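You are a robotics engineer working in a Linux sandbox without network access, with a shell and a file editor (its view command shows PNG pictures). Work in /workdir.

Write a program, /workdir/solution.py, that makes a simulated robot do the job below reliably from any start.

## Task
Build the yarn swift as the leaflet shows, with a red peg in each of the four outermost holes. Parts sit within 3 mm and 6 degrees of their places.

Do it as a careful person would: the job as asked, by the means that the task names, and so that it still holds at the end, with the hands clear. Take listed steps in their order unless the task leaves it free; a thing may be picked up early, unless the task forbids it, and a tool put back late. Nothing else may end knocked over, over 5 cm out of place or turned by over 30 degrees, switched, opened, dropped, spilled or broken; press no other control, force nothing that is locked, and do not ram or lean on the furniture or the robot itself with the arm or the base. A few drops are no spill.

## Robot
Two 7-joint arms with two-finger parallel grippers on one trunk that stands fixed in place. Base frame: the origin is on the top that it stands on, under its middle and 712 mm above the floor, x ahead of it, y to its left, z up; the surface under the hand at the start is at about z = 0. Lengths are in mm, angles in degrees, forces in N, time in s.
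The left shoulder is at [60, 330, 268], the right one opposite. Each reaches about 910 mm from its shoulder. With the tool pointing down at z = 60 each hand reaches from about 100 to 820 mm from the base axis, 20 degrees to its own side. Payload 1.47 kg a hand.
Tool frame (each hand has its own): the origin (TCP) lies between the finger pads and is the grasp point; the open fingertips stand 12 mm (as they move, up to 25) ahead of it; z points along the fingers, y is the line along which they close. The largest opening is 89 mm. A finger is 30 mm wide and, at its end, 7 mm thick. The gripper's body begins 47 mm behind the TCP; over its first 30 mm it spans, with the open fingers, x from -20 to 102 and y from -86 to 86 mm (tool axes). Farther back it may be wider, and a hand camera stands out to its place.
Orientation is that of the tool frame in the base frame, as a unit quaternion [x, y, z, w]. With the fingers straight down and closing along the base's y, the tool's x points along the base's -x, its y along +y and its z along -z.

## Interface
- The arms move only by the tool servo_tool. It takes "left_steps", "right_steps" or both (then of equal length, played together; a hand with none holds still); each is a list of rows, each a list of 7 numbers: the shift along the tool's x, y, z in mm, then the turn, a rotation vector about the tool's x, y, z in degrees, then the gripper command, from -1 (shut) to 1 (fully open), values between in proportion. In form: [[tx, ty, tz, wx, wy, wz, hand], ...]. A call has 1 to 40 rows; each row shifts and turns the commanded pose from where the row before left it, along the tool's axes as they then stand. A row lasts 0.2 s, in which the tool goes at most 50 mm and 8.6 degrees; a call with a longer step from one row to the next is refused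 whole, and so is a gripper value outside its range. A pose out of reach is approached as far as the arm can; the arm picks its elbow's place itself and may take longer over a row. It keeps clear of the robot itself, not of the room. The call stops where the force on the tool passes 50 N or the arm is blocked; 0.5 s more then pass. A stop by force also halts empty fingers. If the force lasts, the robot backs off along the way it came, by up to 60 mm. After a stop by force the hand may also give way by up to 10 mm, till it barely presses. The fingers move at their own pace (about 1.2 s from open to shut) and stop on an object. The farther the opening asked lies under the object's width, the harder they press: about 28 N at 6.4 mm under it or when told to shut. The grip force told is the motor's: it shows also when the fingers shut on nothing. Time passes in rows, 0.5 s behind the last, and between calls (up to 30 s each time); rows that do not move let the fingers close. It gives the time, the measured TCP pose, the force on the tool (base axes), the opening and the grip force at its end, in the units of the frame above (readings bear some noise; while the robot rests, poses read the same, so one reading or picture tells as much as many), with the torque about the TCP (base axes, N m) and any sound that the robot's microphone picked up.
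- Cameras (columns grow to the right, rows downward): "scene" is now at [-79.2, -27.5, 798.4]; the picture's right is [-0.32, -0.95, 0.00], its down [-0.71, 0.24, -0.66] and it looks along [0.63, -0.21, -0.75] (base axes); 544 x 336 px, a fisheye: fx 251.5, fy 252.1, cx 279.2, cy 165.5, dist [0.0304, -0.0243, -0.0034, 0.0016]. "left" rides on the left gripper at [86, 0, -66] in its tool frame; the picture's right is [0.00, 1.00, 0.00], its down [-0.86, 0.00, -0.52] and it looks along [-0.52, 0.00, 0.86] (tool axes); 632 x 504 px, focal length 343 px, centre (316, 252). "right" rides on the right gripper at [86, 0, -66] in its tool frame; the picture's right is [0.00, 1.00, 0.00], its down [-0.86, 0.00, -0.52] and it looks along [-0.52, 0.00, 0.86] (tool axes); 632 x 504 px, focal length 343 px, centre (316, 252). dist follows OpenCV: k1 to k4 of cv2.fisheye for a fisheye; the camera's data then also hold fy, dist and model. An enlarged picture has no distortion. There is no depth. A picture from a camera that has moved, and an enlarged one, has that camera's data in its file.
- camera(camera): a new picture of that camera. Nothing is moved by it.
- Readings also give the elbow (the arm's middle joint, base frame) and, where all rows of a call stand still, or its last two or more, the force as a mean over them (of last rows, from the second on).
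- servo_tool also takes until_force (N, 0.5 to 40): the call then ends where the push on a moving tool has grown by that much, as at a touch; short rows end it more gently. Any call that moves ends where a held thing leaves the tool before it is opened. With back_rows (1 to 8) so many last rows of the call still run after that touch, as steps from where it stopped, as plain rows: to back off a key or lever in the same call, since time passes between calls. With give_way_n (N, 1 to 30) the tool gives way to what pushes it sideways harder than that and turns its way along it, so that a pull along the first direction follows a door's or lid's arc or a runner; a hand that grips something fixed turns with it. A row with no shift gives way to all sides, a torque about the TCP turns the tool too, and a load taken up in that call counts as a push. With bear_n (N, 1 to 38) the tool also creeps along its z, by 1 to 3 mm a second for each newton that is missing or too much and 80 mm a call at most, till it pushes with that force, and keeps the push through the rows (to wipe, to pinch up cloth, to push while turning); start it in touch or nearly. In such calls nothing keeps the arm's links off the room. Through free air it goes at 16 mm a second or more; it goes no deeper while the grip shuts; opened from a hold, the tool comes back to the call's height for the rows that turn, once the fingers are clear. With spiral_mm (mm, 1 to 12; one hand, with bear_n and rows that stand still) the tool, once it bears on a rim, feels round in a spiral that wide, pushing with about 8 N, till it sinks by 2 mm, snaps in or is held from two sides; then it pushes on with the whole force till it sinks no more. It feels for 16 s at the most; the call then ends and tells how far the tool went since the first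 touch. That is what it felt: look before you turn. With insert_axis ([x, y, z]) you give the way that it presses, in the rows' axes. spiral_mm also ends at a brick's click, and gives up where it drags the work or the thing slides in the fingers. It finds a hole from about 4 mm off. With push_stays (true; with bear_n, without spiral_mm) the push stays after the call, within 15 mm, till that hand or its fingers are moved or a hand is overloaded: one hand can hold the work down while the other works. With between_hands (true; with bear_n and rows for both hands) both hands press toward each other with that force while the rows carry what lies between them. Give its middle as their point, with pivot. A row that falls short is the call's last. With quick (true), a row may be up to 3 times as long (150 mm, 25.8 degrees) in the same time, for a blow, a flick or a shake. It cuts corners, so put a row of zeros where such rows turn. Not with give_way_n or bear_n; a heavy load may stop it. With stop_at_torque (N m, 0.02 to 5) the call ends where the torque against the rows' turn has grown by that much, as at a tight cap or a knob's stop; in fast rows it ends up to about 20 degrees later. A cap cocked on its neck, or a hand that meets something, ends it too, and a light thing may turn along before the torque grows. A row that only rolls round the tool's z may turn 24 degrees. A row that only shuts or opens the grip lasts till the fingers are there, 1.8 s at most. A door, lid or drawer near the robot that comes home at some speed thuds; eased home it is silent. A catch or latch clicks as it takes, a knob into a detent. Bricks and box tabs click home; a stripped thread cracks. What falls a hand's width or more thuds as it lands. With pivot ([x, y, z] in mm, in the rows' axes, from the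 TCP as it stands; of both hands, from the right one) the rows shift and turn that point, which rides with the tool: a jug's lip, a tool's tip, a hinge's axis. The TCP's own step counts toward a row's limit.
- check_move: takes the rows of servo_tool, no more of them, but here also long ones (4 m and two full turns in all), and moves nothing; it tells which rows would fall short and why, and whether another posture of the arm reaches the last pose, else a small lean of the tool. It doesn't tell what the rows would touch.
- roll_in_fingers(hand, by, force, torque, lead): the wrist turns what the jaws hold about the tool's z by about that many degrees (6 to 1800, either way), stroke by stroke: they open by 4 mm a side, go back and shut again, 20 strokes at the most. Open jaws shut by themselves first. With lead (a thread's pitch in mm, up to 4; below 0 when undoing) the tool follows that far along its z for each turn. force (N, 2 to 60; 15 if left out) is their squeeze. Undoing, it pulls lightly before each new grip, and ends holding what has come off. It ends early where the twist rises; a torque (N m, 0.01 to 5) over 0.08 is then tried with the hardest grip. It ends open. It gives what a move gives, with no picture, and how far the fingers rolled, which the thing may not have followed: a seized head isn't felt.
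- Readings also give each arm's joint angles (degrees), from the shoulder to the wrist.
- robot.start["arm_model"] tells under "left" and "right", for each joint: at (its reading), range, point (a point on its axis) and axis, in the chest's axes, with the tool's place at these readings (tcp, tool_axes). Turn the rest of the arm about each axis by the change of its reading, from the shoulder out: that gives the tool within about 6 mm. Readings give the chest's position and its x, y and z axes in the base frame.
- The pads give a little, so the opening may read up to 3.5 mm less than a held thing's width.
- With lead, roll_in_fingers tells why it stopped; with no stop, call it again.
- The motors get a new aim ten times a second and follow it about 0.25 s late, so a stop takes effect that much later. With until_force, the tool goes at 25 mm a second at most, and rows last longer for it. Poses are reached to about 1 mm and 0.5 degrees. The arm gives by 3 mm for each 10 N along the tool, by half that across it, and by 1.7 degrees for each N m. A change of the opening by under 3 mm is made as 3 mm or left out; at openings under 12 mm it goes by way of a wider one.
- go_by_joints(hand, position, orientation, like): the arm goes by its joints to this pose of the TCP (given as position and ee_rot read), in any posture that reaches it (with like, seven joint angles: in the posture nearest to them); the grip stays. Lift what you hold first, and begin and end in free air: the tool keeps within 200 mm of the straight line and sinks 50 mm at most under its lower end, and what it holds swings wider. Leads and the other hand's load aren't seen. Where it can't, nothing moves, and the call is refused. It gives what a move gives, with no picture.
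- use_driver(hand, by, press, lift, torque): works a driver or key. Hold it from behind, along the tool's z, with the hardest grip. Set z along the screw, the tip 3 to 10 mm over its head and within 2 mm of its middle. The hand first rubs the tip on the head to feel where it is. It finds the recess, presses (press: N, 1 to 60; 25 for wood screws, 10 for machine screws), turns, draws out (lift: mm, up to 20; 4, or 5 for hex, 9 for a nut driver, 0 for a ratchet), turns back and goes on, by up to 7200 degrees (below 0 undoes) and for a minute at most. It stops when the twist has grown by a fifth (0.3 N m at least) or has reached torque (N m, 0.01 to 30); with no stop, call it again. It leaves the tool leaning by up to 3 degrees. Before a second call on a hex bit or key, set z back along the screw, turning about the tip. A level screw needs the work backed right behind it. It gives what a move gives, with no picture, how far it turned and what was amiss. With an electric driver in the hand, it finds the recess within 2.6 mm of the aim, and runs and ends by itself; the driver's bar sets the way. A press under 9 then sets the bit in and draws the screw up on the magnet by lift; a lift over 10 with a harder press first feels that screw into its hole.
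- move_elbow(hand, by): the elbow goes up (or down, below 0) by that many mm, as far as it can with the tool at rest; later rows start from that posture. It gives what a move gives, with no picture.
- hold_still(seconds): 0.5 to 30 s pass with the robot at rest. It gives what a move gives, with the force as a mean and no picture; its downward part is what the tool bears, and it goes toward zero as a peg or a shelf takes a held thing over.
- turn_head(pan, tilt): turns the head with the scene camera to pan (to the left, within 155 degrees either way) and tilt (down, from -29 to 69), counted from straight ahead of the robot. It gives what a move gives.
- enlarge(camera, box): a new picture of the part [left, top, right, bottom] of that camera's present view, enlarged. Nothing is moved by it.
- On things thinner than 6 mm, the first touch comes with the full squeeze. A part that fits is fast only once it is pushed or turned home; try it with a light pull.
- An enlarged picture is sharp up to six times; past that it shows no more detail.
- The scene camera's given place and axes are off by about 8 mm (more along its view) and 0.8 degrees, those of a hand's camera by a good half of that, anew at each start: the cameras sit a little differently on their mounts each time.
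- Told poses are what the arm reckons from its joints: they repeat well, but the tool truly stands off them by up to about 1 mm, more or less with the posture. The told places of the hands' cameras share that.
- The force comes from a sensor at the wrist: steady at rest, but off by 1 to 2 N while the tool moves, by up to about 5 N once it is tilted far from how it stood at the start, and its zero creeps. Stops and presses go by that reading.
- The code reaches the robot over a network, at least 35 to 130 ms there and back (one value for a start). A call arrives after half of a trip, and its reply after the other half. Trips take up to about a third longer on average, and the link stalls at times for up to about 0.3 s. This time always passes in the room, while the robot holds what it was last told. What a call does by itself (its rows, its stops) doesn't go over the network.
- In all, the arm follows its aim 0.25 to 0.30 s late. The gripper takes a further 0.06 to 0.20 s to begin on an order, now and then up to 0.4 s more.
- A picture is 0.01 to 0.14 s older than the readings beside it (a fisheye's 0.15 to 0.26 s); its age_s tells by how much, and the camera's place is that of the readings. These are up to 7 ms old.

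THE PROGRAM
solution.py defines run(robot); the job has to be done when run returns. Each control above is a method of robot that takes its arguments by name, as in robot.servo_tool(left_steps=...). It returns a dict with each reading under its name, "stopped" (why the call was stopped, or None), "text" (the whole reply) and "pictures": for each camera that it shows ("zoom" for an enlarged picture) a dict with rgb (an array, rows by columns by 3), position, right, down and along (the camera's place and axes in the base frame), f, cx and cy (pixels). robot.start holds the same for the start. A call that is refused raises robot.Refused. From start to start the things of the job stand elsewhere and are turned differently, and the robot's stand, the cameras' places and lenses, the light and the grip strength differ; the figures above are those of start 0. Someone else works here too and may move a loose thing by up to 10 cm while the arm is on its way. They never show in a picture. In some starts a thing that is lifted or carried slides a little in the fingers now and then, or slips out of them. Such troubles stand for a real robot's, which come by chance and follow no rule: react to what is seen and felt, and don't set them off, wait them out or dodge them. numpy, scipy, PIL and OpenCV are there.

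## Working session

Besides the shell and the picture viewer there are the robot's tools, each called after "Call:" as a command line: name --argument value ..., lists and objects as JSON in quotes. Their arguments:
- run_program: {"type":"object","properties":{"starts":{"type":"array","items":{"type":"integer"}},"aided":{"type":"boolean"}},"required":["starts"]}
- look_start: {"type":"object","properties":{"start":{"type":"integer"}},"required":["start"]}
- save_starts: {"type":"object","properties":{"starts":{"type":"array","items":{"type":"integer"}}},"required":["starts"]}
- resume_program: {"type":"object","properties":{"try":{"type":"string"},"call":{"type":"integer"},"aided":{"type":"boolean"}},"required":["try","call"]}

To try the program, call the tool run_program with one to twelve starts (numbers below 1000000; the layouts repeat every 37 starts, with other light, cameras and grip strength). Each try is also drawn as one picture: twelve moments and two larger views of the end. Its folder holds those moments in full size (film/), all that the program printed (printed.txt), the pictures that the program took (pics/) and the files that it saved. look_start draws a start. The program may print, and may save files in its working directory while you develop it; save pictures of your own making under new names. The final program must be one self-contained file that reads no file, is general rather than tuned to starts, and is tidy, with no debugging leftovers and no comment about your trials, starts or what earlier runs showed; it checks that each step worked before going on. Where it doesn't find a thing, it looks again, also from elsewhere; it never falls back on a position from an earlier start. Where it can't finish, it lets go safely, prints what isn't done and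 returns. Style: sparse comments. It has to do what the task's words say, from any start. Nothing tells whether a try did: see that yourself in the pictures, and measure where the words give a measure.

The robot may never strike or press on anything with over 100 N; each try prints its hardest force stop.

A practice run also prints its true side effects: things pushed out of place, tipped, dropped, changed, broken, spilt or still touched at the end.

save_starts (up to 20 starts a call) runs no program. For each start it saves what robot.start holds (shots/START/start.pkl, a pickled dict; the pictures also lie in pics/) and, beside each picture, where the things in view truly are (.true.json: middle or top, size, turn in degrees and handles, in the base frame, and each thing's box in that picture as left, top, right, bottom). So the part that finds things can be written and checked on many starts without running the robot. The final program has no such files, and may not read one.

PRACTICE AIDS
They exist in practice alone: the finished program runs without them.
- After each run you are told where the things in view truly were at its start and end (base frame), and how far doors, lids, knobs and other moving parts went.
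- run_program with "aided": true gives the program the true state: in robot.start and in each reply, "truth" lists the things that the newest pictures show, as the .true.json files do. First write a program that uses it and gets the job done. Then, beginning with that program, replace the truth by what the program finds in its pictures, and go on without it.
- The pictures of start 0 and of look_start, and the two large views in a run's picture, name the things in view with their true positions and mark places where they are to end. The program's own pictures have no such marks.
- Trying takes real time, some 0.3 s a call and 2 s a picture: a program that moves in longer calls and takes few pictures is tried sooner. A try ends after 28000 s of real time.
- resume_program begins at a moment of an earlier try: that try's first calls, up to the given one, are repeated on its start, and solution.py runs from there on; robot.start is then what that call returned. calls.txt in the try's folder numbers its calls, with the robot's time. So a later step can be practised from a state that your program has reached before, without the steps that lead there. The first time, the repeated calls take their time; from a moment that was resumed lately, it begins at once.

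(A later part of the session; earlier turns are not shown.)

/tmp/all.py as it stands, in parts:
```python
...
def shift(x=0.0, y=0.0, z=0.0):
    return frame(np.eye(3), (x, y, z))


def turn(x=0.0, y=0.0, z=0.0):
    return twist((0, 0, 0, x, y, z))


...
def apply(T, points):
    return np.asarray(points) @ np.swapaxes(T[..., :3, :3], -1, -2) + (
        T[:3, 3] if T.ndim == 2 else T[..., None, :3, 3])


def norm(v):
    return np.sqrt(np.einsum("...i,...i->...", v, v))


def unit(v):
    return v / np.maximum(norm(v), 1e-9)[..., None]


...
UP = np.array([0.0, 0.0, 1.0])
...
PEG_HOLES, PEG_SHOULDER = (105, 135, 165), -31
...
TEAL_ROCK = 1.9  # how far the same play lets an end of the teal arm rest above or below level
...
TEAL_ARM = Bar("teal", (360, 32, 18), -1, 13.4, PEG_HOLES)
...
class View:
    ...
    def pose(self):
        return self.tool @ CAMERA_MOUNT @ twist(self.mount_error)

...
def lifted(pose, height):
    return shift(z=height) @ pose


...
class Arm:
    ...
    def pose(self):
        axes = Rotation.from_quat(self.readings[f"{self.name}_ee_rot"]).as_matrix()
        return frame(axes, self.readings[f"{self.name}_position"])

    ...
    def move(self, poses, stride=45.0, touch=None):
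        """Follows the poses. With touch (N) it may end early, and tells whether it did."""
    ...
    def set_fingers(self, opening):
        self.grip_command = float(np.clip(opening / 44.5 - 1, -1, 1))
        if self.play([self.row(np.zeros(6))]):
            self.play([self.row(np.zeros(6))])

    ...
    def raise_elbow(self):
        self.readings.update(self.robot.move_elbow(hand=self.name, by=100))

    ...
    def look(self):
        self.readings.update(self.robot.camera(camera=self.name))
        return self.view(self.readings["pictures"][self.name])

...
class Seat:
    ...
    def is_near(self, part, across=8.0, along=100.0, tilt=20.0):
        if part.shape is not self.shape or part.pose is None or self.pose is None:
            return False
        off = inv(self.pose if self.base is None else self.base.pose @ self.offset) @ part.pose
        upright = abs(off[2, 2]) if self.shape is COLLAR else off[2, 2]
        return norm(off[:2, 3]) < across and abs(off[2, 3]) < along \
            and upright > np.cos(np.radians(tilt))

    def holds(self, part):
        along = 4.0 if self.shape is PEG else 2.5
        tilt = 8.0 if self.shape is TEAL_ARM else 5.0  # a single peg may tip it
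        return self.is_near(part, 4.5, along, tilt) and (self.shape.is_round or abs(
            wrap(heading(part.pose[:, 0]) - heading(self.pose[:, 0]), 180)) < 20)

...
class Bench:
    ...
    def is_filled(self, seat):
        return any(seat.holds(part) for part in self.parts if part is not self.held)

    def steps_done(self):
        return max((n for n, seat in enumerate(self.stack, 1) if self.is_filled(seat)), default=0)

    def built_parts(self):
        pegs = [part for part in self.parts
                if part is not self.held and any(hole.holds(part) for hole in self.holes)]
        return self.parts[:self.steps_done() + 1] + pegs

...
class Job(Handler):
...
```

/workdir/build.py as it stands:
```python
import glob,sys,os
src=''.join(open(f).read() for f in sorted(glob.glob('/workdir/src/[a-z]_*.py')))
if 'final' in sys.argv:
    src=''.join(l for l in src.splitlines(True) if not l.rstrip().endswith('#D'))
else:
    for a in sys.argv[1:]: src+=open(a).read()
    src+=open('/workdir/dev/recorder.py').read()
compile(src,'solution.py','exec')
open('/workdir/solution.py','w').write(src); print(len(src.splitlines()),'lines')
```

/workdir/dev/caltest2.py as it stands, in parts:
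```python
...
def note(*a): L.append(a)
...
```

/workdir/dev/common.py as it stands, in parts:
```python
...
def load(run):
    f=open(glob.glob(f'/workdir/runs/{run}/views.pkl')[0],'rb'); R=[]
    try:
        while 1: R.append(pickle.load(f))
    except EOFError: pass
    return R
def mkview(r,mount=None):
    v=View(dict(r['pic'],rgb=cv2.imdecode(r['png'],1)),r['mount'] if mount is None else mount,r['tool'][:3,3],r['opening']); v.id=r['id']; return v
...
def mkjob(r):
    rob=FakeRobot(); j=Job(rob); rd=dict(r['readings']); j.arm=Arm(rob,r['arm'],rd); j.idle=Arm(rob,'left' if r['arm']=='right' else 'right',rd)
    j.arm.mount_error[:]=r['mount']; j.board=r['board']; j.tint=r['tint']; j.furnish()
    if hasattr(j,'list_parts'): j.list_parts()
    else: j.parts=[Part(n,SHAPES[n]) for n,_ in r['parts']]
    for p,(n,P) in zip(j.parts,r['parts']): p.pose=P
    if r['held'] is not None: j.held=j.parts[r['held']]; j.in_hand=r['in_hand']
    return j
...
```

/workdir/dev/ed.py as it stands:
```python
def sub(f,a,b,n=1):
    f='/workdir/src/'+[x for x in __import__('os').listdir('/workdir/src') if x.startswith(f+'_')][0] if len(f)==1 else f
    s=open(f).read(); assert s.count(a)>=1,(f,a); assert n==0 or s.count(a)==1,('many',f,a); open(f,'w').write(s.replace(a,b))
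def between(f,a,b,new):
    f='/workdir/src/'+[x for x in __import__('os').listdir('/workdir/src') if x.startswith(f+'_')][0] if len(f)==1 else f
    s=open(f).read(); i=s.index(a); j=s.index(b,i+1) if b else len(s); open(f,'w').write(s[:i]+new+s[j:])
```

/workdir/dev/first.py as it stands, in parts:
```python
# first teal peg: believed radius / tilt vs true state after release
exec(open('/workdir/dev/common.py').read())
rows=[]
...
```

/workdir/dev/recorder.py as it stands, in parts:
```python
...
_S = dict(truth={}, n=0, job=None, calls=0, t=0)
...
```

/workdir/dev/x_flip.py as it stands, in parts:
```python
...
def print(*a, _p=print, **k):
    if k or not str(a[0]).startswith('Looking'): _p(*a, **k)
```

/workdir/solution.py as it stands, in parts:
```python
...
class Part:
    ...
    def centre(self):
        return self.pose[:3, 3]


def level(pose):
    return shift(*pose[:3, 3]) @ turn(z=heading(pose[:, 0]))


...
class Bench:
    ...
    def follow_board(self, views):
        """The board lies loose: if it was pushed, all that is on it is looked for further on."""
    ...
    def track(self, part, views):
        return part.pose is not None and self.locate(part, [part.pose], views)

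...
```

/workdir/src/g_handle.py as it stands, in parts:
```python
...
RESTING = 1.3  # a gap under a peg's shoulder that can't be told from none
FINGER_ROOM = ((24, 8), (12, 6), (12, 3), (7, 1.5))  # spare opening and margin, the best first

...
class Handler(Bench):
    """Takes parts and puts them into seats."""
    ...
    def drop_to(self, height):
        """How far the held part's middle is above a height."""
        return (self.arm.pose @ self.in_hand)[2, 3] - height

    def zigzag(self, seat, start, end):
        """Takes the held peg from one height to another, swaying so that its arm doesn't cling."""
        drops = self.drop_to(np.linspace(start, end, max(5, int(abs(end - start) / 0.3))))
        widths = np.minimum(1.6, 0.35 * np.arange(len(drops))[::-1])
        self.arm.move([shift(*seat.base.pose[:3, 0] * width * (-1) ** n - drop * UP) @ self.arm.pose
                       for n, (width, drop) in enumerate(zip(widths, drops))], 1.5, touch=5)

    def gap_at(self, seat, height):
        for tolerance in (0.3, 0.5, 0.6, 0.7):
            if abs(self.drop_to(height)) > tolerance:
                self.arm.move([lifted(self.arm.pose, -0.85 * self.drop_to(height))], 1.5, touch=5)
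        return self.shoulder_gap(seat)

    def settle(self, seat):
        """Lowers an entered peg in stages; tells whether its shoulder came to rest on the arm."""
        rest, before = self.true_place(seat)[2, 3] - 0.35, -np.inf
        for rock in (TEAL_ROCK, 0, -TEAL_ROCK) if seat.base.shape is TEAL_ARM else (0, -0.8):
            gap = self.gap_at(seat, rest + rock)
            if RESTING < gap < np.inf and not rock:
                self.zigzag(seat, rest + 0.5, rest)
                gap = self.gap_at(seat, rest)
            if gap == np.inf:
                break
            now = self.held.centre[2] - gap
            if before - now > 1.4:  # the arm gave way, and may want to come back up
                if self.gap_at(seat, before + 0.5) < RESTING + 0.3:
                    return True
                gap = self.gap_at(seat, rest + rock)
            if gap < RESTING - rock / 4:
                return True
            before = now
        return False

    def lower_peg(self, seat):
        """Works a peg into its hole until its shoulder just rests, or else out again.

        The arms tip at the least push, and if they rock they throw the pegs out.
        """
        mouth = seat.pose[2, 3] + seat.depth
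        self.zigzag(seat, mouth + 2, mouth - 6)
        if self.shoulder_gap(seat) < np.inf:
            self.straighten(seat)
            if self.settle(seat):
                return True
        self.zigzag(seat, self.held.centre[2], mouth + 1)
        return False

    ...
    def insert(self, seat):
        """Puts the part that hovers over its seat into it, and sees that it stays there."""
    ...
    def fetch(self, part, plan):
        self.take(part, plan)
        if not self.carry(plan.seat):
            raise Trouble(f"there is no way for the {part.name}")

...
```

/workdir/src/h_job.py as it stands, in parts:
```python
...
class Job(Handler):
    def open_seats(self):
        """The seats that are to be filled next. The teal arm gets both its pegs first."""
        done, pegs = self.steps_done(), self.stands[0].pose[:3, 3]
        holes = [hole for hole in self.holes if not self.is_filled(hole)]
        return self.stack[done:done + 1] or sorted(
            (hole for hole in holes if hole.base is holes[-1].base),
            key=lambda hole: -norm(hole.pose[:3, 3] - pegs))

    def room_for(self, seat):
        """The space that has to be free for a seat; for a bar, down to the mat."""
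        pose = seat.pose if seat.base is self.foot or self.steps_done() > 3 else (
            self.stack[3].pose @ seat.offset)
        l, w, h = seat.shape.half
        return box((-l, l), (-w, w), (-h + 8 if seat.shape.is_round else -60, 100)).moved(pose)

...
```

```bash
cd /workdir && python - <<'EOF'
exec(open('dev/ed.py').read())
between('g','    def zigzag(','    def gap_at(','''    def zigzag(self, seat, start, end, inward=0.0):
        """Takes the held peg from one height to another, swaying so that its arm doesn't cling."""
        drops = self.drop_to(np.linspace(start, end, max(5, int(abs(end - start) / 0.3))))
        left = np.arange(len(drops))[::-1]
        sways = np.minimum(1.6, 0.35 * left) * (-1) ** left - inward * (1 - left / left[0]) ** 2
        outward = seat.base.pose[:3, 0] * np.sign(seat.offset[0, 3])
        self.arm.move([shift(*sway * outward - drop * UP) @ self.arm.pose
                       for sway, drop in zip(sways, drops)], 1.5, touch=5)

''')
sub('g','''    def settle(self, seat):''','''    def settle(self, seat, inward):''')
sub('g','''                self.zigzag(seat, rest + 0.5, rest)
''','''                self.zigzag(seat, rest + 0.5, rest, inward)
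''')
sub('g','''        self.zigzag(seat, mouth + 2, mouth - 6)
''','''        inward = TEAL_NUDGE * (seat.base.shape is TEAL_ARM)
        self.zigzag(seat, mouth + 2, mouth - 6, inward)
''')
sub('g','''if self.settle(seat):''','''if self.settle(seat, inward):''')
sub('g','''FINGER_ROOM =''','''TEAL_NUDGE = 1.2  # toward the hub: off the collar's rim, the teal arm hardly bears a single peg
FINGER_ROOM =''')
EOF
sed -n '/def zigzag/,/def lower(/p' src/g_handle.py
cat > dev/x_first.py <<'EOF'

# practice only: puts the first peg in again and again, each time from a teal arm drawn outward
_fill = Job.fill
def _first_fill(self, seats):
    global TEAL_NUDGE
    r = _fill(self, seats)
    if len(self.built_parts()) != 7: return r
    peg = self.built_parts()[6]; hole = next(h for h in self.holes if h.holds(peg)); arm = self.arm; out = []
    def state():
        T = _S['truth']; g = lambda n: [np.array(t['centre']) for t in T if t['name'] == n]
        o = unit((hole.pose[:3, 3] - self.foot.centre) * (1, 1, 0)); t, c = g('teal swift arm'), g('swift collar')
        p = min(g('swift peg'), key=lambda q: norm(q - hole.pose[:3, 3]))
        return '%.1f' % ((t[0] - c[0]) @ o if t and c else np.nan), int(p[2])
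    out.append('%s/%d' % state())
    try:
        for k in range(16):
            if k == 10: TEAL_NUDGE = 0; out.append('|| no nudge:')
            note('CYCLE', k)
            plan = self.plan(peg, [hole]); move = arm.move
            def patched(poses, stride=45.0, touch=None):
                if stride != 1: return move(poses, stride, touch)
                self.zigzag(hole, 101, 107, -1.3 if k < 10 else -0.7); self.zigzag(hole, 107, 108)
                move([lifted(arm.pose, 12)], 1)
            arm.move = patched
            try: self.fetch(peg, plan)
            finally: arm.move = move
            arm.look(); s0 = state()[0]
            try: self.insert(plan.seat)
            finally: out.append(s0 + '>%s/%d' % state())
            arm.raise_elbow()
    except Trouble as t:
        out.append(str(t))
    print(*out)
    raise SystemError('done')
Job.fill = _first_fill
EOF
python build.py dev/x_first.py
```

```text
    def zigzag(self, seat, start, end, inward=0.0):
        """Takes the held peg from one height to another, swaying so that its arm doesn't cling."""
        drops = self.drop_to(np.linspace(start, end, max(5, int(abs(end - start) / 0.3))))
        left = np.arange(len(drops))[::-1]
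        sways = np.minimum(1.6, 0.35 * left) * (-1) ** left - inward * (1 - left / left[0]) ** 2
        outward = seat.base.pose[:3, 0] * np.sign(seat.offset[0, 3])
        self.arm.move([shift(*sway * outward - drop * UP) @ self.arm.pose
                       for sway, drop in zip(sways, drops)], 1.5, touch=5)

    def gap_at(self, seat, height):
        for tolerance in (0.3, 0.5, 0.6, 0.7):
            if abs(self.drop_to(height)) > tolerance:
                self.arm.move([lifted(self.arm.pose, -0.85 * self.drop_to(height))], 1.5, touch=5)
        return self.shoulder_gap(seat)

    def settle(self, seat, inward):
        """Lowers an entered peg in stages; tells whether its shoulder came to rest on the arm."""
        rest, before = self.true_place(seat)[2, 3] - 0.35, -np.inf
        for rock in (TEAL_ROCK, 0, -TEAL_ROCK) if seat.base.shape is TEAL_ARM else (0, -0.8):
            gap = self.gap_at(seat, rest + rock)
            if RESTING < gap < np.inf and not rock:
                self.zigzag(seat, rest + 0.5, rest, inward)
                gap = self.gap_at(seat, rest)
            if gap == np.inf:
                break
            now = self.held.centre[2] - gap
            if before - now > 1.4:  # the arm gave way, and may want to come back up
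                if self.gap_at(seat, before + 0.5) < RESTING + 0.3:
                    return True
                gap = self.gap_at(seat, rest + rock)
            if gap < RESTING - rock / 4:
                return True
            before = now
        return False

    def lower_peg(self, seat):
        """Works a peg into its hole until its shoulder just rests, or else out again.

        The arms tip at the least push, and if they rock they throw the pegs out.
        """
        mouth = seat.pose[2, 3] + seat.depth
        inward = TEAL_NUDGE * (seat.base.shape is TEAL_ARM)
        self.zigzag(seat, mouth + 2, mouth - 6, inward)
        if self.shoulder_gap(seat) < np.inf:
            self.straighten(seat)
            if self.settle(seat, inward):
                return True
        self.zigzag(seat, self.held.centre[2], mouth + 1)
        return False

    def lower(self, seat):
2066 lines
```

Call:
run_program --starts '[97,72]' --aided true

```text
start 97: the program ran to its end; ended at 1376 s after 898 calls; force stops 0; side effects: none; picture: runs/052_start97/film.png
truly, at the start (base frame, mm): swift cross foot middle [369.0, -6.0, 18.0], turned 114.0 degrees; swift spindle middle [255.0, -50.0, 50.0], turned -90.0 degrees; swift collar middle [293.0, -170.0, 17.0], turned -19.0 degrees; plain swift arm middle [150.0, -155.0, 15.0], turned -90.0 degrees; teal swift arm middle [141.0, -616.0, 15.0], turned -96.0 degrees; swift peg middle [255.0, -580.0, 53.0], turned -90.0 degrees; swift peg middle [255.0, -665.0, 53.0], turned -90.0 degrees; swift peg middle [345.0, -580.0, 53.0], turned -90.0 degrees; swift peg middle [345.0, -665.0, 53.0], turned -90.0 degrees; jute pouch middle [635.0, -93.0, 310.0], turned -90.0 degrees; twine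 roll middle [623.0, -333.0, 246.0], turned -90.0 degrees; twine roll middle [623.0, -333.0, 322.0], turned -90.0 degrees; sealed crayon case middle [625.0, 136.0, 422.0], turned -90.0 degrees; yarn swift leaflet middle [510.0, -350.0, 133.0], turned -90.0 degrees; big clear tub middle [623.0, -397.0, 296.0], turned -90.0 degrees; twine roll middle [623.0, -397.0, 246.0], turned -90.0 degrees
truly, at the end (base frame, mm): swift cross foot middle [284.0, -350.0, 18.0], turned 0.0 degrees; swift spindle middle [285.0, -350.0, 54.0], turned -144.0 degrees; plain swift arm middle [284.0, -350.0, 61.0], turned 135.0 degrees; teal swift arm middle [284.0, -350.0, 61.0], turned 45.0 degrees; swift peg middle [400.0, -233.0, 103.0], turned -18.0 degrees; swift peg middle [255.0, -665.0, 53.0], turned -90.0 degrees; swift peg middle [345.0, -580.0, 53.0], turned -90.0 degrees; swift peg middle [345.0, -665.0, 53.0], turned -90.0 degrees; yarn swift leaflet middle [510.0, -350.0, 133.0], turned -90.0 degrees; swift bottom foot middle [285.0, -350.0, 18.0], turned -90.0 degrees; paper towel roll middle [590.0, 433.0, 302.0], turned 90.0 degrees; felt pen middle [612.0, -124.0, 298.0], turned 56.0 degrees; swift project board middle [265.0, -350.0, 14.0], turned -90.0 degrees; felt pen middle [612.0, -95.0, 302.0], turned 50.0 degrees; felt pen middle [612.0, -80.0, 302.0], turned -99.0 degrees; jute pouch middle [635.0, -93.0, 310.0], turned -90.0 degrees
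truly, parts that move: left socket flap turns from 0 (shut) to 95 (open) degrees: -0 at the start, -0 to -0 on the way, -0 at the end
0.0/101 -1.4>-1.4/103 -1.4>-1.4/103 -1.4>-1.4/103 -1.4>-1.4/103 -1.4>-1.4/103 -1.4>-2.1/103 -1.4>-1.4/103 -0.7>-1.4/103 -1.4>-1.4/103 -1.4>-1.4/103 || no nudge: -0.7>-1.4/103 -0.7>-1.4/103 -0.7>-1.4/103 -1.4>-1.4/103 -0.7>-0.7/103 -1.4>-1.4/103
CRASH "solution.py", line 1946, in build
    if seats and self.fill(seats):
                 ~~~~~~~~~^^^^^^^
  File "solution.py", line 2007, in _first_fill
    raise SystemError('done')
SystemError: done

start 72: the program ran to its end; ended at 1287 s after 885 calls; force stops 0; side effects: none; picture: runs/052_start72/film.png
truly, at the start (base frame, mm): swift cross foot middle [334.0, -32.0, 18.0], turned -95.0 degrees; swift spindle middle [255.0, -50.0, 50.0], turned -90.0 degrees; swift collar middle [370.0, -286.0, 17.0], turned -57.0 degrees; plain swift arm middle [169.0, -94.0, 15.0], turned -102.0 degrees; teal swift arm middle [149.0, -569.0, 15.0], turned -86.0 degrees; swift peg middle [255.0, -580.0, 53.0], turned -90.0 degrees; swift peg middle [255.0, -665.0, 53.0], turned -90.0 degrees; swift peg middle [345.0, -580.0, 53.0], turned -90.0 degrees; swift peg middle [345.0, -665.0, 53.0], turned -90.0 degrees; felt pen middle [613.0, -64.0, 298.0], turned -100.0 degrees; felt pen middle [612.0, -80.0, 302.0], turned -99.0 degrees; felt pen middle [623.0, -58.0, 298.0], turned 55.0 degrees; felt pen middle [612.0, -95.0, 302.0], turned 50.0 degrees; felt pen middle [625.0, -99.0, 298.0], turned -103.0 degrees; felt pen middle [612.0, -124.0, 298.0], turned 56.0 degrees; jute pouch middle [635.0, -93.0, 310.0], turned -90.0 degrees
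truly, at the end (base frame, mm): swift cross foot middle [284.0, -350.0, 18.0], turned 180.0 degrees; swift spindle middle [285.0, -350.0, 54.0], turned -148.0 degrees; swift collar middle [285.0, -350.0, 41.0], turned -73.0 degrees; plain swift arm middle [285.0, -351.0, 61.0], turned 133.0 degrees; teal swift arm middle [284.0, -351.0, 61.0], turned 43.0 degrees; swift peg middle [405.0, -239.0, 103.0], turned -14.0 degrees; swift peg middle [255.0, -665.0, 53.0], turned -90.0 degrees; swift peg middle [345.0, -580.0, 53.0], turned -90.0 degrees; swift peg middle [345.0, -665.0, 53.0], turned -90.0 degrees; yarn swift leaflet middle [510.0, -350.0, 133.0], turned -90.0 degrees; swift bottom foot middle [285.0, -350.0, 18.0], turned -90.0 degrees; paper towel roll middle [590.0, 433.0, 302.0], turned 90.0 degrees; felt pen middle [612.0, -124.0, 298.0], turned 56.0 degrees; swift project board middle [265.0, -350.0, 14.0], turned -90.0 degrees; felt pen middle [612.0, -95.0, 302.0], turned 50.0 degrees; felt pen middle [629.0, -113.0, 295.0], turned -165.0 degrees
truly, parts that move: left socket flap turns from 0 (shut) to 95 (open) degrees: -0 at the start, -0 to -0 on the way, -0 at the end
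0.0/101 1.4>0.0/101 -0.7>-0.7/101 -0.7>-0.7/101 0.0>-0.7/101 0.0>0.0/101 0.7>-2.1/101 -1.4>-1.4/103 -1.4>-1.4/103 -1.4>-1.4/103 -1.4>-1.4/103 || no nudge: -1.4>-0.7/103 -1.4>-0.7/103 -1.4>-1.4/103 -0.7>-0.7/103 -0.7>-0.7/103 -0.7>-1.4/103
CRASH "solution.py", line 1946, in build
    if seats and self.fill(seats):
                 ~~~~~~~~~^^^^^^^
  File "solution.py", line 2007, in _first_fill
    raise SystemError('done')
SystemError: done
```

```bash
cd /workdir && cat > dev/x_low.py <<'EOF'

def run(robot):
    rd = dict(robot.start)
    arm = Arm.__new__(Arm); arm.robot, arm.name, arm.readings, arm.grip_command = robot, 'right', rd, -1.0
    out = apply(turn(z=44), X); start = arm.pose
    def show(tag):
        T = robot.camera(camera='right')['truth']
        print(tag, '%.1f' % ((arm.pose - start)[:3, 3] @ out), '; '.join('%s %s t%s' % (t['name'].replace('swift ', '')[:5], t['centre'], t['tilt']) for t in T
              if t['name'] in ('swift peg', 'teal swift arm', 'plain swift arm', 'swift spindle', 'swift collar') and t['centre'][1] > -400))
    def zigzag(rise, inward, n):
        left = np.arange(n)[::-1]
        sways = np.minimum(1.6, 0.35 * left) * (-1) ** left - inward * (1 - left / left[0]) ** 2
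        arm.move([shift(*s * out + z * UP) @ arm.pose for s, z in zip(sways, np.linspace(0, rise, n))], 1.5, touch=5)
    zigzag(2.2, 0, 7); show('up')
    for k in range(4):
        zigzag(0, 1.2, 5); show('nudge')
    arm.set_fingers(33); show('open')
    robot.hold_still(seconds=1); show('later')
EOF
python build.py dev/x_low.py
```

```text
2049 lines
```

Call:
resume_program --try "049_start97" --call 225 --aided true

```text
start 97: the program ran to its end; ended at 341 s after 14 calls; force stops 0; side effects: none; picture: runs/053_start97/film.png
truly, at the start (base frame, mm): swift cross foot middle [369.0, -6.0, 18.0], turned 114.0 degrees; swift spindle middle [255.0, -50.0, 50.0], turned -90.0 degrees; swift collar middle [293.0, -170.0, 17.0], turned -19.0 degrees; plain swift arm middle [150.0, -155.0, 15.0], turned -90.0 degrees; teal swift arm middle [141.0, -616.0, 15.0], turned -96.0 degrees; swift peg middle [255.0, -580.0, 53.0], turned -90.0 degrees; swift peg middle [255.0, -665.0, 53.0], turned -90.0 degrees; swift peg middle [345.0, -580.0, 53.0], turned -90.0 degrees; swift peg middle [345.0, -665.0, 53.0], turned -90.0 degrees; jute pouch middle [635.0, -93.0, 310.0], turned -90.0 degrees; twine roll middle [623.0, -333.0, 246.0], turned -90.0 degrees; twine roll middle [623.0, -333.0, 322.0], turned -90.0 degrees; sealed crayon case middle [625.0, 136.0, 422.0], turned -90.0 degrees; yarn swift leaflet middle [510.0, -350.0, 133.0], turned -90.0 degrees; big clear tub middle [623.0, -397.0, 296.0], turned -90.0 degrees; twine roll middle [623.0, -397.0, 246.0], turned -90.0 degrees
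truly, at the end (base frame, mm): swift cross foot middle [286.0, -350.0, 18.0], turned -1.0 degrees; swift spindle middle [287.0, -349.0, 54.0], turned -147.0 degrees; plain swift arm middle [287.0, -349.0, 61.0], turned 135.0 degrees; teal swift arm middle [288.0, -349.0, 61.0], turned 45.0 degrees; swift peg middle [359.0, -209.0, 17.0], turned -32.0 degrees; swift peg middle [255.0, -665.0, 53.0], turned -90.0 degrees; swift peg middle [345.0, -580.0, 53.0], turned -90.0 degrees; swift peg middle [345.0, -665.0, 53.0], turned -90.0 degrees; yarn swift leaflet middle [510.0, -350.0, 133.0], turned -90.0 degrees; swift bottom foot middle [286.0, -350.0, 18.0], turned -90.0 degrees; swift project board middle [265.0, -350.0, 14.0], turned -90.0 degrees; paper towel roll middle [590.0, 433.0, 302.0], turned 90.0 degrees; felt pen middle [612.0, -124.0, 298.0], turned 56.0 degrees; twine roll middle [623.0, -397.0, 246.0], turned -90.0 degrees; felt pen middle [612.0, -95.0, 302.0], turned 50.0 degrees; twine roll middle [623.0, -333.0, 322.0], turned -90.0 degrees
truly, parts that move: left socket flap turns from 0 (shut) to 95 (open) degrees: -0 at the start, -0 to -0 on the way, -0 at the end
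up -0.3 spind [286.0, -350.0, 54.0] t0; colla [285.0, -350.0, 41.0] t0; plain [285.0, -349.0, 61.0] t0; teal  [286.0, -349.0, 61.0] t1; peg [403.0, -235.0, 101.0] t1
nudge -1.7 spind [285.0, -350.0, 54.0] t0; colla [285.0, -351.0, 41.0] t0; plain [285.0, -350.0, 61.0] t0; teal  [285.0, -350.0, 61.0] t1; peg [403.0, -236.0, 101.0] t1
nudge -2.8 spind [285.0, -350.0, 54.0] t0; colla [285.0, -351.0, 41.0] t0; plain [285.0, -350.0, 61.0] t0; teal  [285.0, -350.0, 61.0] t1; peg [402.0, -236.0, 101.0] t2
nudge -4.2 spind [285.0, -350.0, 54.0] t0; colla [285.0, -351.0, 41.0] t0; plain [285.0, -350.0, 61.0] t0; teal  [285.0, -350.0, 61.0] t1; peg [402.0, -236.0, 101.0] t3
nudge -5.5 spind [285.0, -351.0, 54.0] t0; colla [285.0, -351.0, 41.0] t0; plain [285.0, -350.0, 61.0] t0; teal  [285.0, -350.0, 61.0] t0; peg [401.0, -237.0, 101.0] t4
open -5.6 spind [287.0, -350.0, 54.0] t3; colla [287.0, -350.0, 41.0] t0; plain [288.0, -350.0, 61.0] t0; teal  [288.0, -350.0, 62.0] t4; peg [406.0, -231.0, 90.0] t5
later -5.6 spind [287.0, -349.0, 54.0] t3; colla [286.0, -350.0, 41.0] t0; plain [287.0, -349.0, 61.0] t0; teal  [288.0, -349.0, 61.0] t1; peg [359.0, -209.0, 17.0] t89
```

```bash
cd /workdir && cp dev/final_049.py solution.py && cat > dev/tilt.py <<'EOF'
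# believed height of the teal's front end: after its release, at the first peg's hover, in the final survey; vs truth
exec(open('/workdir/dev/common.py').read())
note=lambda *a:0
rows=[]
def endz(P): return 165*P[2,0]*np.sign(P[0,0])
def tl(r): return [t['tilt'] for t in r['truth'] if t['name']=='teal swift arm']
for run in sys.argv[1:]:
    R=load(run)
    i=max(k for k in range(len(R)) if R[k]['held']==5)
    a=endz(R[i+3]['parts'][5][1]); ta=tl(R[i+1])
    ks=[k for k in range(i,len(R)-2) if R[k]['held'] and R[k]['held']>5 and 117<R[k+2]['parts'][R[k]['held']][1][2,3]<124 and norm(R[k]['tool'][:2,3]-R[k]['parts'][5][1][:2,3])<175]
    b=endz(R[ks[0]+2]['parts'][5][1]) if ks else np.nan
    j=mkjob(R[-1]); V=[mkview(r) for r in R[-4:]]; teal=j.parts[5]
    teal.pose=level(teal.pose); j.follow_board(V); j.track(teal,V)
    z=[t['centre'][2] for r in R[-4:] for t in r['truth'] if t['name']=='swift peg' and t['centre'][0]>380 and t['centre'][1]>teal.centre[1]+100]
    rows.append((z[-1] if z else 0,run.replace('_start','/'),'release %.1f hover %.1f true tilt %s | survey %.1f'%(a,b,ta,endz(teal.pose))))
for r in sorted(rows): print(*r)
EOF
timeout 570 python dev/tilt.py $(ls runs | grep -E '^(035|037|040|043|048)_')
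```

```text
99.0 035/25 release 0.0 hover 1.5 true tilt [0] | survey -1.7
99.0 035/32 release -1.8 hover -1.8 true tilt [1] | survey -2.0
99.0 035/35 release -0.3 hover -0.0 true tilt [0] | survey -2.2
99.0 037/59 release 0.7 hover 1.9 true tilt [0] | survey -1.4
99.0 040/52 release -1.7 hover -1.0 true tilt [1] | survey -1.8
99.0 040/54 release -1.6 hover -2.0 true tilt [1] | survey -2.0
99.0 040/64 release -2.0 hover -1.8 true tilt [1] | survey -1.8
99.0 048/77 release 0.4 hover 1.4 true tilt [0] | survey -1.8
99.0 048/83 release -1.3 hover -1.5 true tilt [1] | survey -2.2
100.0 035/33 release 0.4 hover 0.3 true tilt [0] | survey -0.8
100.0 037/37 release -0.1 hover -0.2 true tilt [0] | survey -0.7
101.0 035/18 release -0.2 hover -0.4 true tilt [0] | survey -0.0
101.0 035/19 release 0.2 hover 0.2 true tilt [0] | survey 0.2
101.0 035/20 release 0.7 hover -0.1 true tilt [0] | survey 0.2
101.0 035/30 release 0.6 hover 1.1 true tilt [0] | survey -0.1
101.0 035/34 release -0.2 hover -0.1 true tilt [0] | survey -0.2
101.0 035/36 release 0.5 hover 0.3 true tilt [0] | survey -0.0
101.0 037/39 release 0.4 hover 0.5 true tilt [0] | survey -0.1
101.0 037/40 release 0.5 hover 0.4 true tilt [0] | survey -0.1
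101.0 037/41 release 0.1 hover -0.1 true tilt [0] | survey 0.0
101.0 037/43 release 0.3 hover -0.3 true tilt [0] | survey -0.1
101.0 037/44 release 0.1 hover 0.3 true tilt [0] | survey 0.0
101.0 037/45 release 0.1 hover -0.0 true tilt [0] | survey 0.4
101.0 037/46 release 0.5 hover -0.2 true tilt [0] | survey 0.1
101.0 037/48 release -0.4 hover -0.1 true tilt [0] | survey -0.1
101.0 037/49 release 0.1 hover 1.7 true tilt [0] | survey -0.1
101.0 037/50 release 0.6 hover -0.3 true tilt [0] | survey -0.6
101.0 040/56 release 0.1 hover -0.2 true tilt [0] | survey -0.0
101.0 040/57 release 0.5 hover 1.5 true tilt [0] | survey 0.1
101.0 040/58 release 0.1 hover -0.3 true tilt [0] | survey -0.2
101.0 040/60 release 0.1 hover -0.4 true tilt [0] | survey -0.1
101.0 040/61 release 0.1 hover 0.8 true tilt [0] | survey 0.3
101.0 040/63 release -0.2 hover 0.0 true tilt [0] | survey 0.3
101.0 043/48 release -0.2 hover 0.0 true tilt [0] | survey 0.2
101.0 043/49 release 0.3 hover 1.9 true tilt [0] | survey 0.2
101.0 043/58 release 0.0 hover 0.0 true tilt [0] | survey -0.2
101.0 043/63 release -0.1 hover -0.3 true tilt [0] | survey 0.2
101.0 043/67 release -0.1 hover -0.3 true tilt [0] | survey -0.0
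101.0 048/70 release 0.2 hover -0.0 true tilt [0] | survey -0.1
101.0 048/78 release 0.2 hover -0.1 true tilt [0] | survey 0.0
101.0 048/79 release -0.1 hover -0.2 true tilt [0] | survey -0.1
101.0 048/80 release 0.5 hover 0.0 true tilt [0] | survey 0.4
101.0 048/81 release -0.1 hover 1.9 true tilt [0] | survey -0.1
101.0 048/82 release 0.1 hover 1.5 true tilt [0] | survey 0.2
101.0 048/85 release 0.1 hover 0.3 true tilt [0] | survey 0.2
101.0 048/86 release 0.3 hover 0.2 true tilt [0] | survey -0.1
101.0 048/87 release 0.2 hover 1.8 true tilt [0] | survey 0.0
101.0 048/88 release 0.2 hover 0.3 true tilt [0] | survey 0.0
102.0 040/62 release 0.5 hover 0.1 true tilt [0] | survey 1.4
102.0 043/64 release -0.1 hover -0.4 true tilt [0] | survey 1.1
103.0 040/53 release 0.7 hover 0.1 true tilt [0] | survey 2.3
103.0 040/55 release 0.1 hover 0.6 true tilt [0] | survey 2.1
```

```bash
cd /workdir && python - <<'EOF'
exec(open('dev/ed.py').read())
sub('g','''    def settle(self, seat, inward):''','''    def settle(self, seat):''')
sub('g','''                self.zigzag(seat, rest + 0.5, rest, inward)
''','''                self.zigzag(seat, rest + 0.5, rest)
''')
sub('g','''        inward = TEAL_NUDGE * (seat.base.shape is TEAL_ARM)
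        self.zigzag(seat, mouth + 2, mouth - 6, inward)
''','''        # Drawn outward by its first peg, the teal arm would slip off the collar's rim.
        is_first = seat.base.shape is TEAL_ARM and not any(map(self.is_filled, self.holes[2:]))
        excess = norm((seat.pose[:3, 3] - self.foot.centre)[:2]) - PEG_HOLES[-1]
        self.zigzag(seat, mouth + 2, mouth - 6, is_first * np.clip(excess + 0.5, 0, 1.5))
''')
sub('g','''if self.settle(seat, inward):''','''if self.settle(seat):''')
sub('g','''TEAL_NUDGE = 1.2  # toward the hub: off the collar's rim, the teal arm hardly bears a single peg
''','')
between('h','    def open_seats(','    def room_for(','''    def open_seats(self):
        """The seats that are to be filled next.

        The teal arm gets both its pegs first. A lone peg would tip an end that rests low.
        """
        done, pegs = self.steps_done(), self.stands[0].pose[:3, 3]
        holes = [hole for hole in self.holes if not self.is_filled(hole)]
        if done < len(self.stack):
            return [self.stack[done]]
        holes = [hole for hole in holes if hole.base is holes[-1].base]
        firm = [hole for hole in holes if hole.base.pose[2, 0] * hole.offset[0, 3] > -TEAL_ROCK / 2]
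        return sorted(firm or holes, key=lambda hole: -norm(hole.pose[:3, 3] - pegs))

''')
sub('h','''        holes = [hole for hole in self.holes if not self.is_filled(hole)]
        if done < len(self.stack):
            return [self.stack[done]]
''','''        if done < len(self.stack):
            return [self.stack[done]]
        holes = [hole for hole in self.holes if not self.is_filled(hole)]
''')
EOF
sed -n '/def open_seats/,/def room_for/p' src/h_job.py; diff src_bak8/g_handle.py src/g_handle.py
cat > dev/x_tilt.py <<'EOF'

# practice only: the teal arm is let go off centre, toward its front end
_release = Handler.release
def _tilt_release(self):
    if self.held.shape is TEAL_ARM and self.stack[4].is_near(self.held, 4, 5):
        out = self.held.pose[:3, 0] * np.sign(self.held.pose[0, 0]); p = self.arm.pose
        self.arm.move([lifted(p, 2.5), shift(*out * 1.3 + 2.5 * UP) @ p, shift(*out * 1.3) @ p], 1.5)
    return _release(self)
Handler.release = _tilt_release
EOF
python build.py dev/x_tilt.py; awk 'length>100 && !/#D$/' src/*.py
```

```text
    def open_seats(self):
        """The seats that are to be filled next.

        The teal arm gets both its pegs first. A lone peg would tip an end that rests low.
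        """
        done, pegs = self.steps_done(), self.stands[0].pose[:3, 3]
        if done < len(self.stack):
            return [self.stack[done]]
        holes = [hole for hole in self.holes if not self.is_filled(hole)]
        holes = [hole for hole in holes if hole.base is holes[-1].base]
        firm = [hole for hole in holes if hole.base.pose[2, 0] * hole.offset[0, 3] > -TEAL_ROCK / 2]
        return sorted(firm or holes, key=lambda hole: -norm(hole.pose[:3, 3] - pegs))

    def room_for(self, seat):
283c283
<     def zigzag(self, seat, start, end):
---
>     def zigzag(self, seat, start, end, inward=0.0):
286,288c286,290
<         widths = np.minimum(1.6, 0.35 * np.arange(len(drops))[::-1])
<         self.arm.move([shift(*seat.base.pose[:3, 0] * width * (-1) ** n - drop * UP) @ self.arm.pose
<                        for n, (width, drop) in enumerate(zip(widths, drops))], 1.5, touch=5)
---
>         left = np.arange(len(drops))[::-1]
>         sways = np.minimum(1.6, 0.35 * left) * (-1) ** left - inward * (1 - left / left[0]) ** 2
>         outward = seat.base.pose[:3, 0] * np.sign(seat.offset[0, 3])
>         self.arm.move([shift(*sway * outward - drop * UP) @ self.arm.pose
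>                        for sway, drop in zip(sways, drops)], 1.5, touch=5)
322c324,327
<         self.zigzag(seat, mouth + 2, mouth - 6)
---
>         # Drawn outward by its first peg, the teal arm would slip off the collar's rim.
>         is_first = seat.base.shape is TEAL_ARM and not any(map(self.is_filled, self.holes[2:]))
>         excess = norm((seat.pose[:3, 3] - self.foot.centre)[:2]) - PEG_HOLES[-1]
>         self.zigzag(seat, mouth + 2, mouth - 6, is_first * np.clip(excess + 0.5, 0, 1.5))
2046 lines
```

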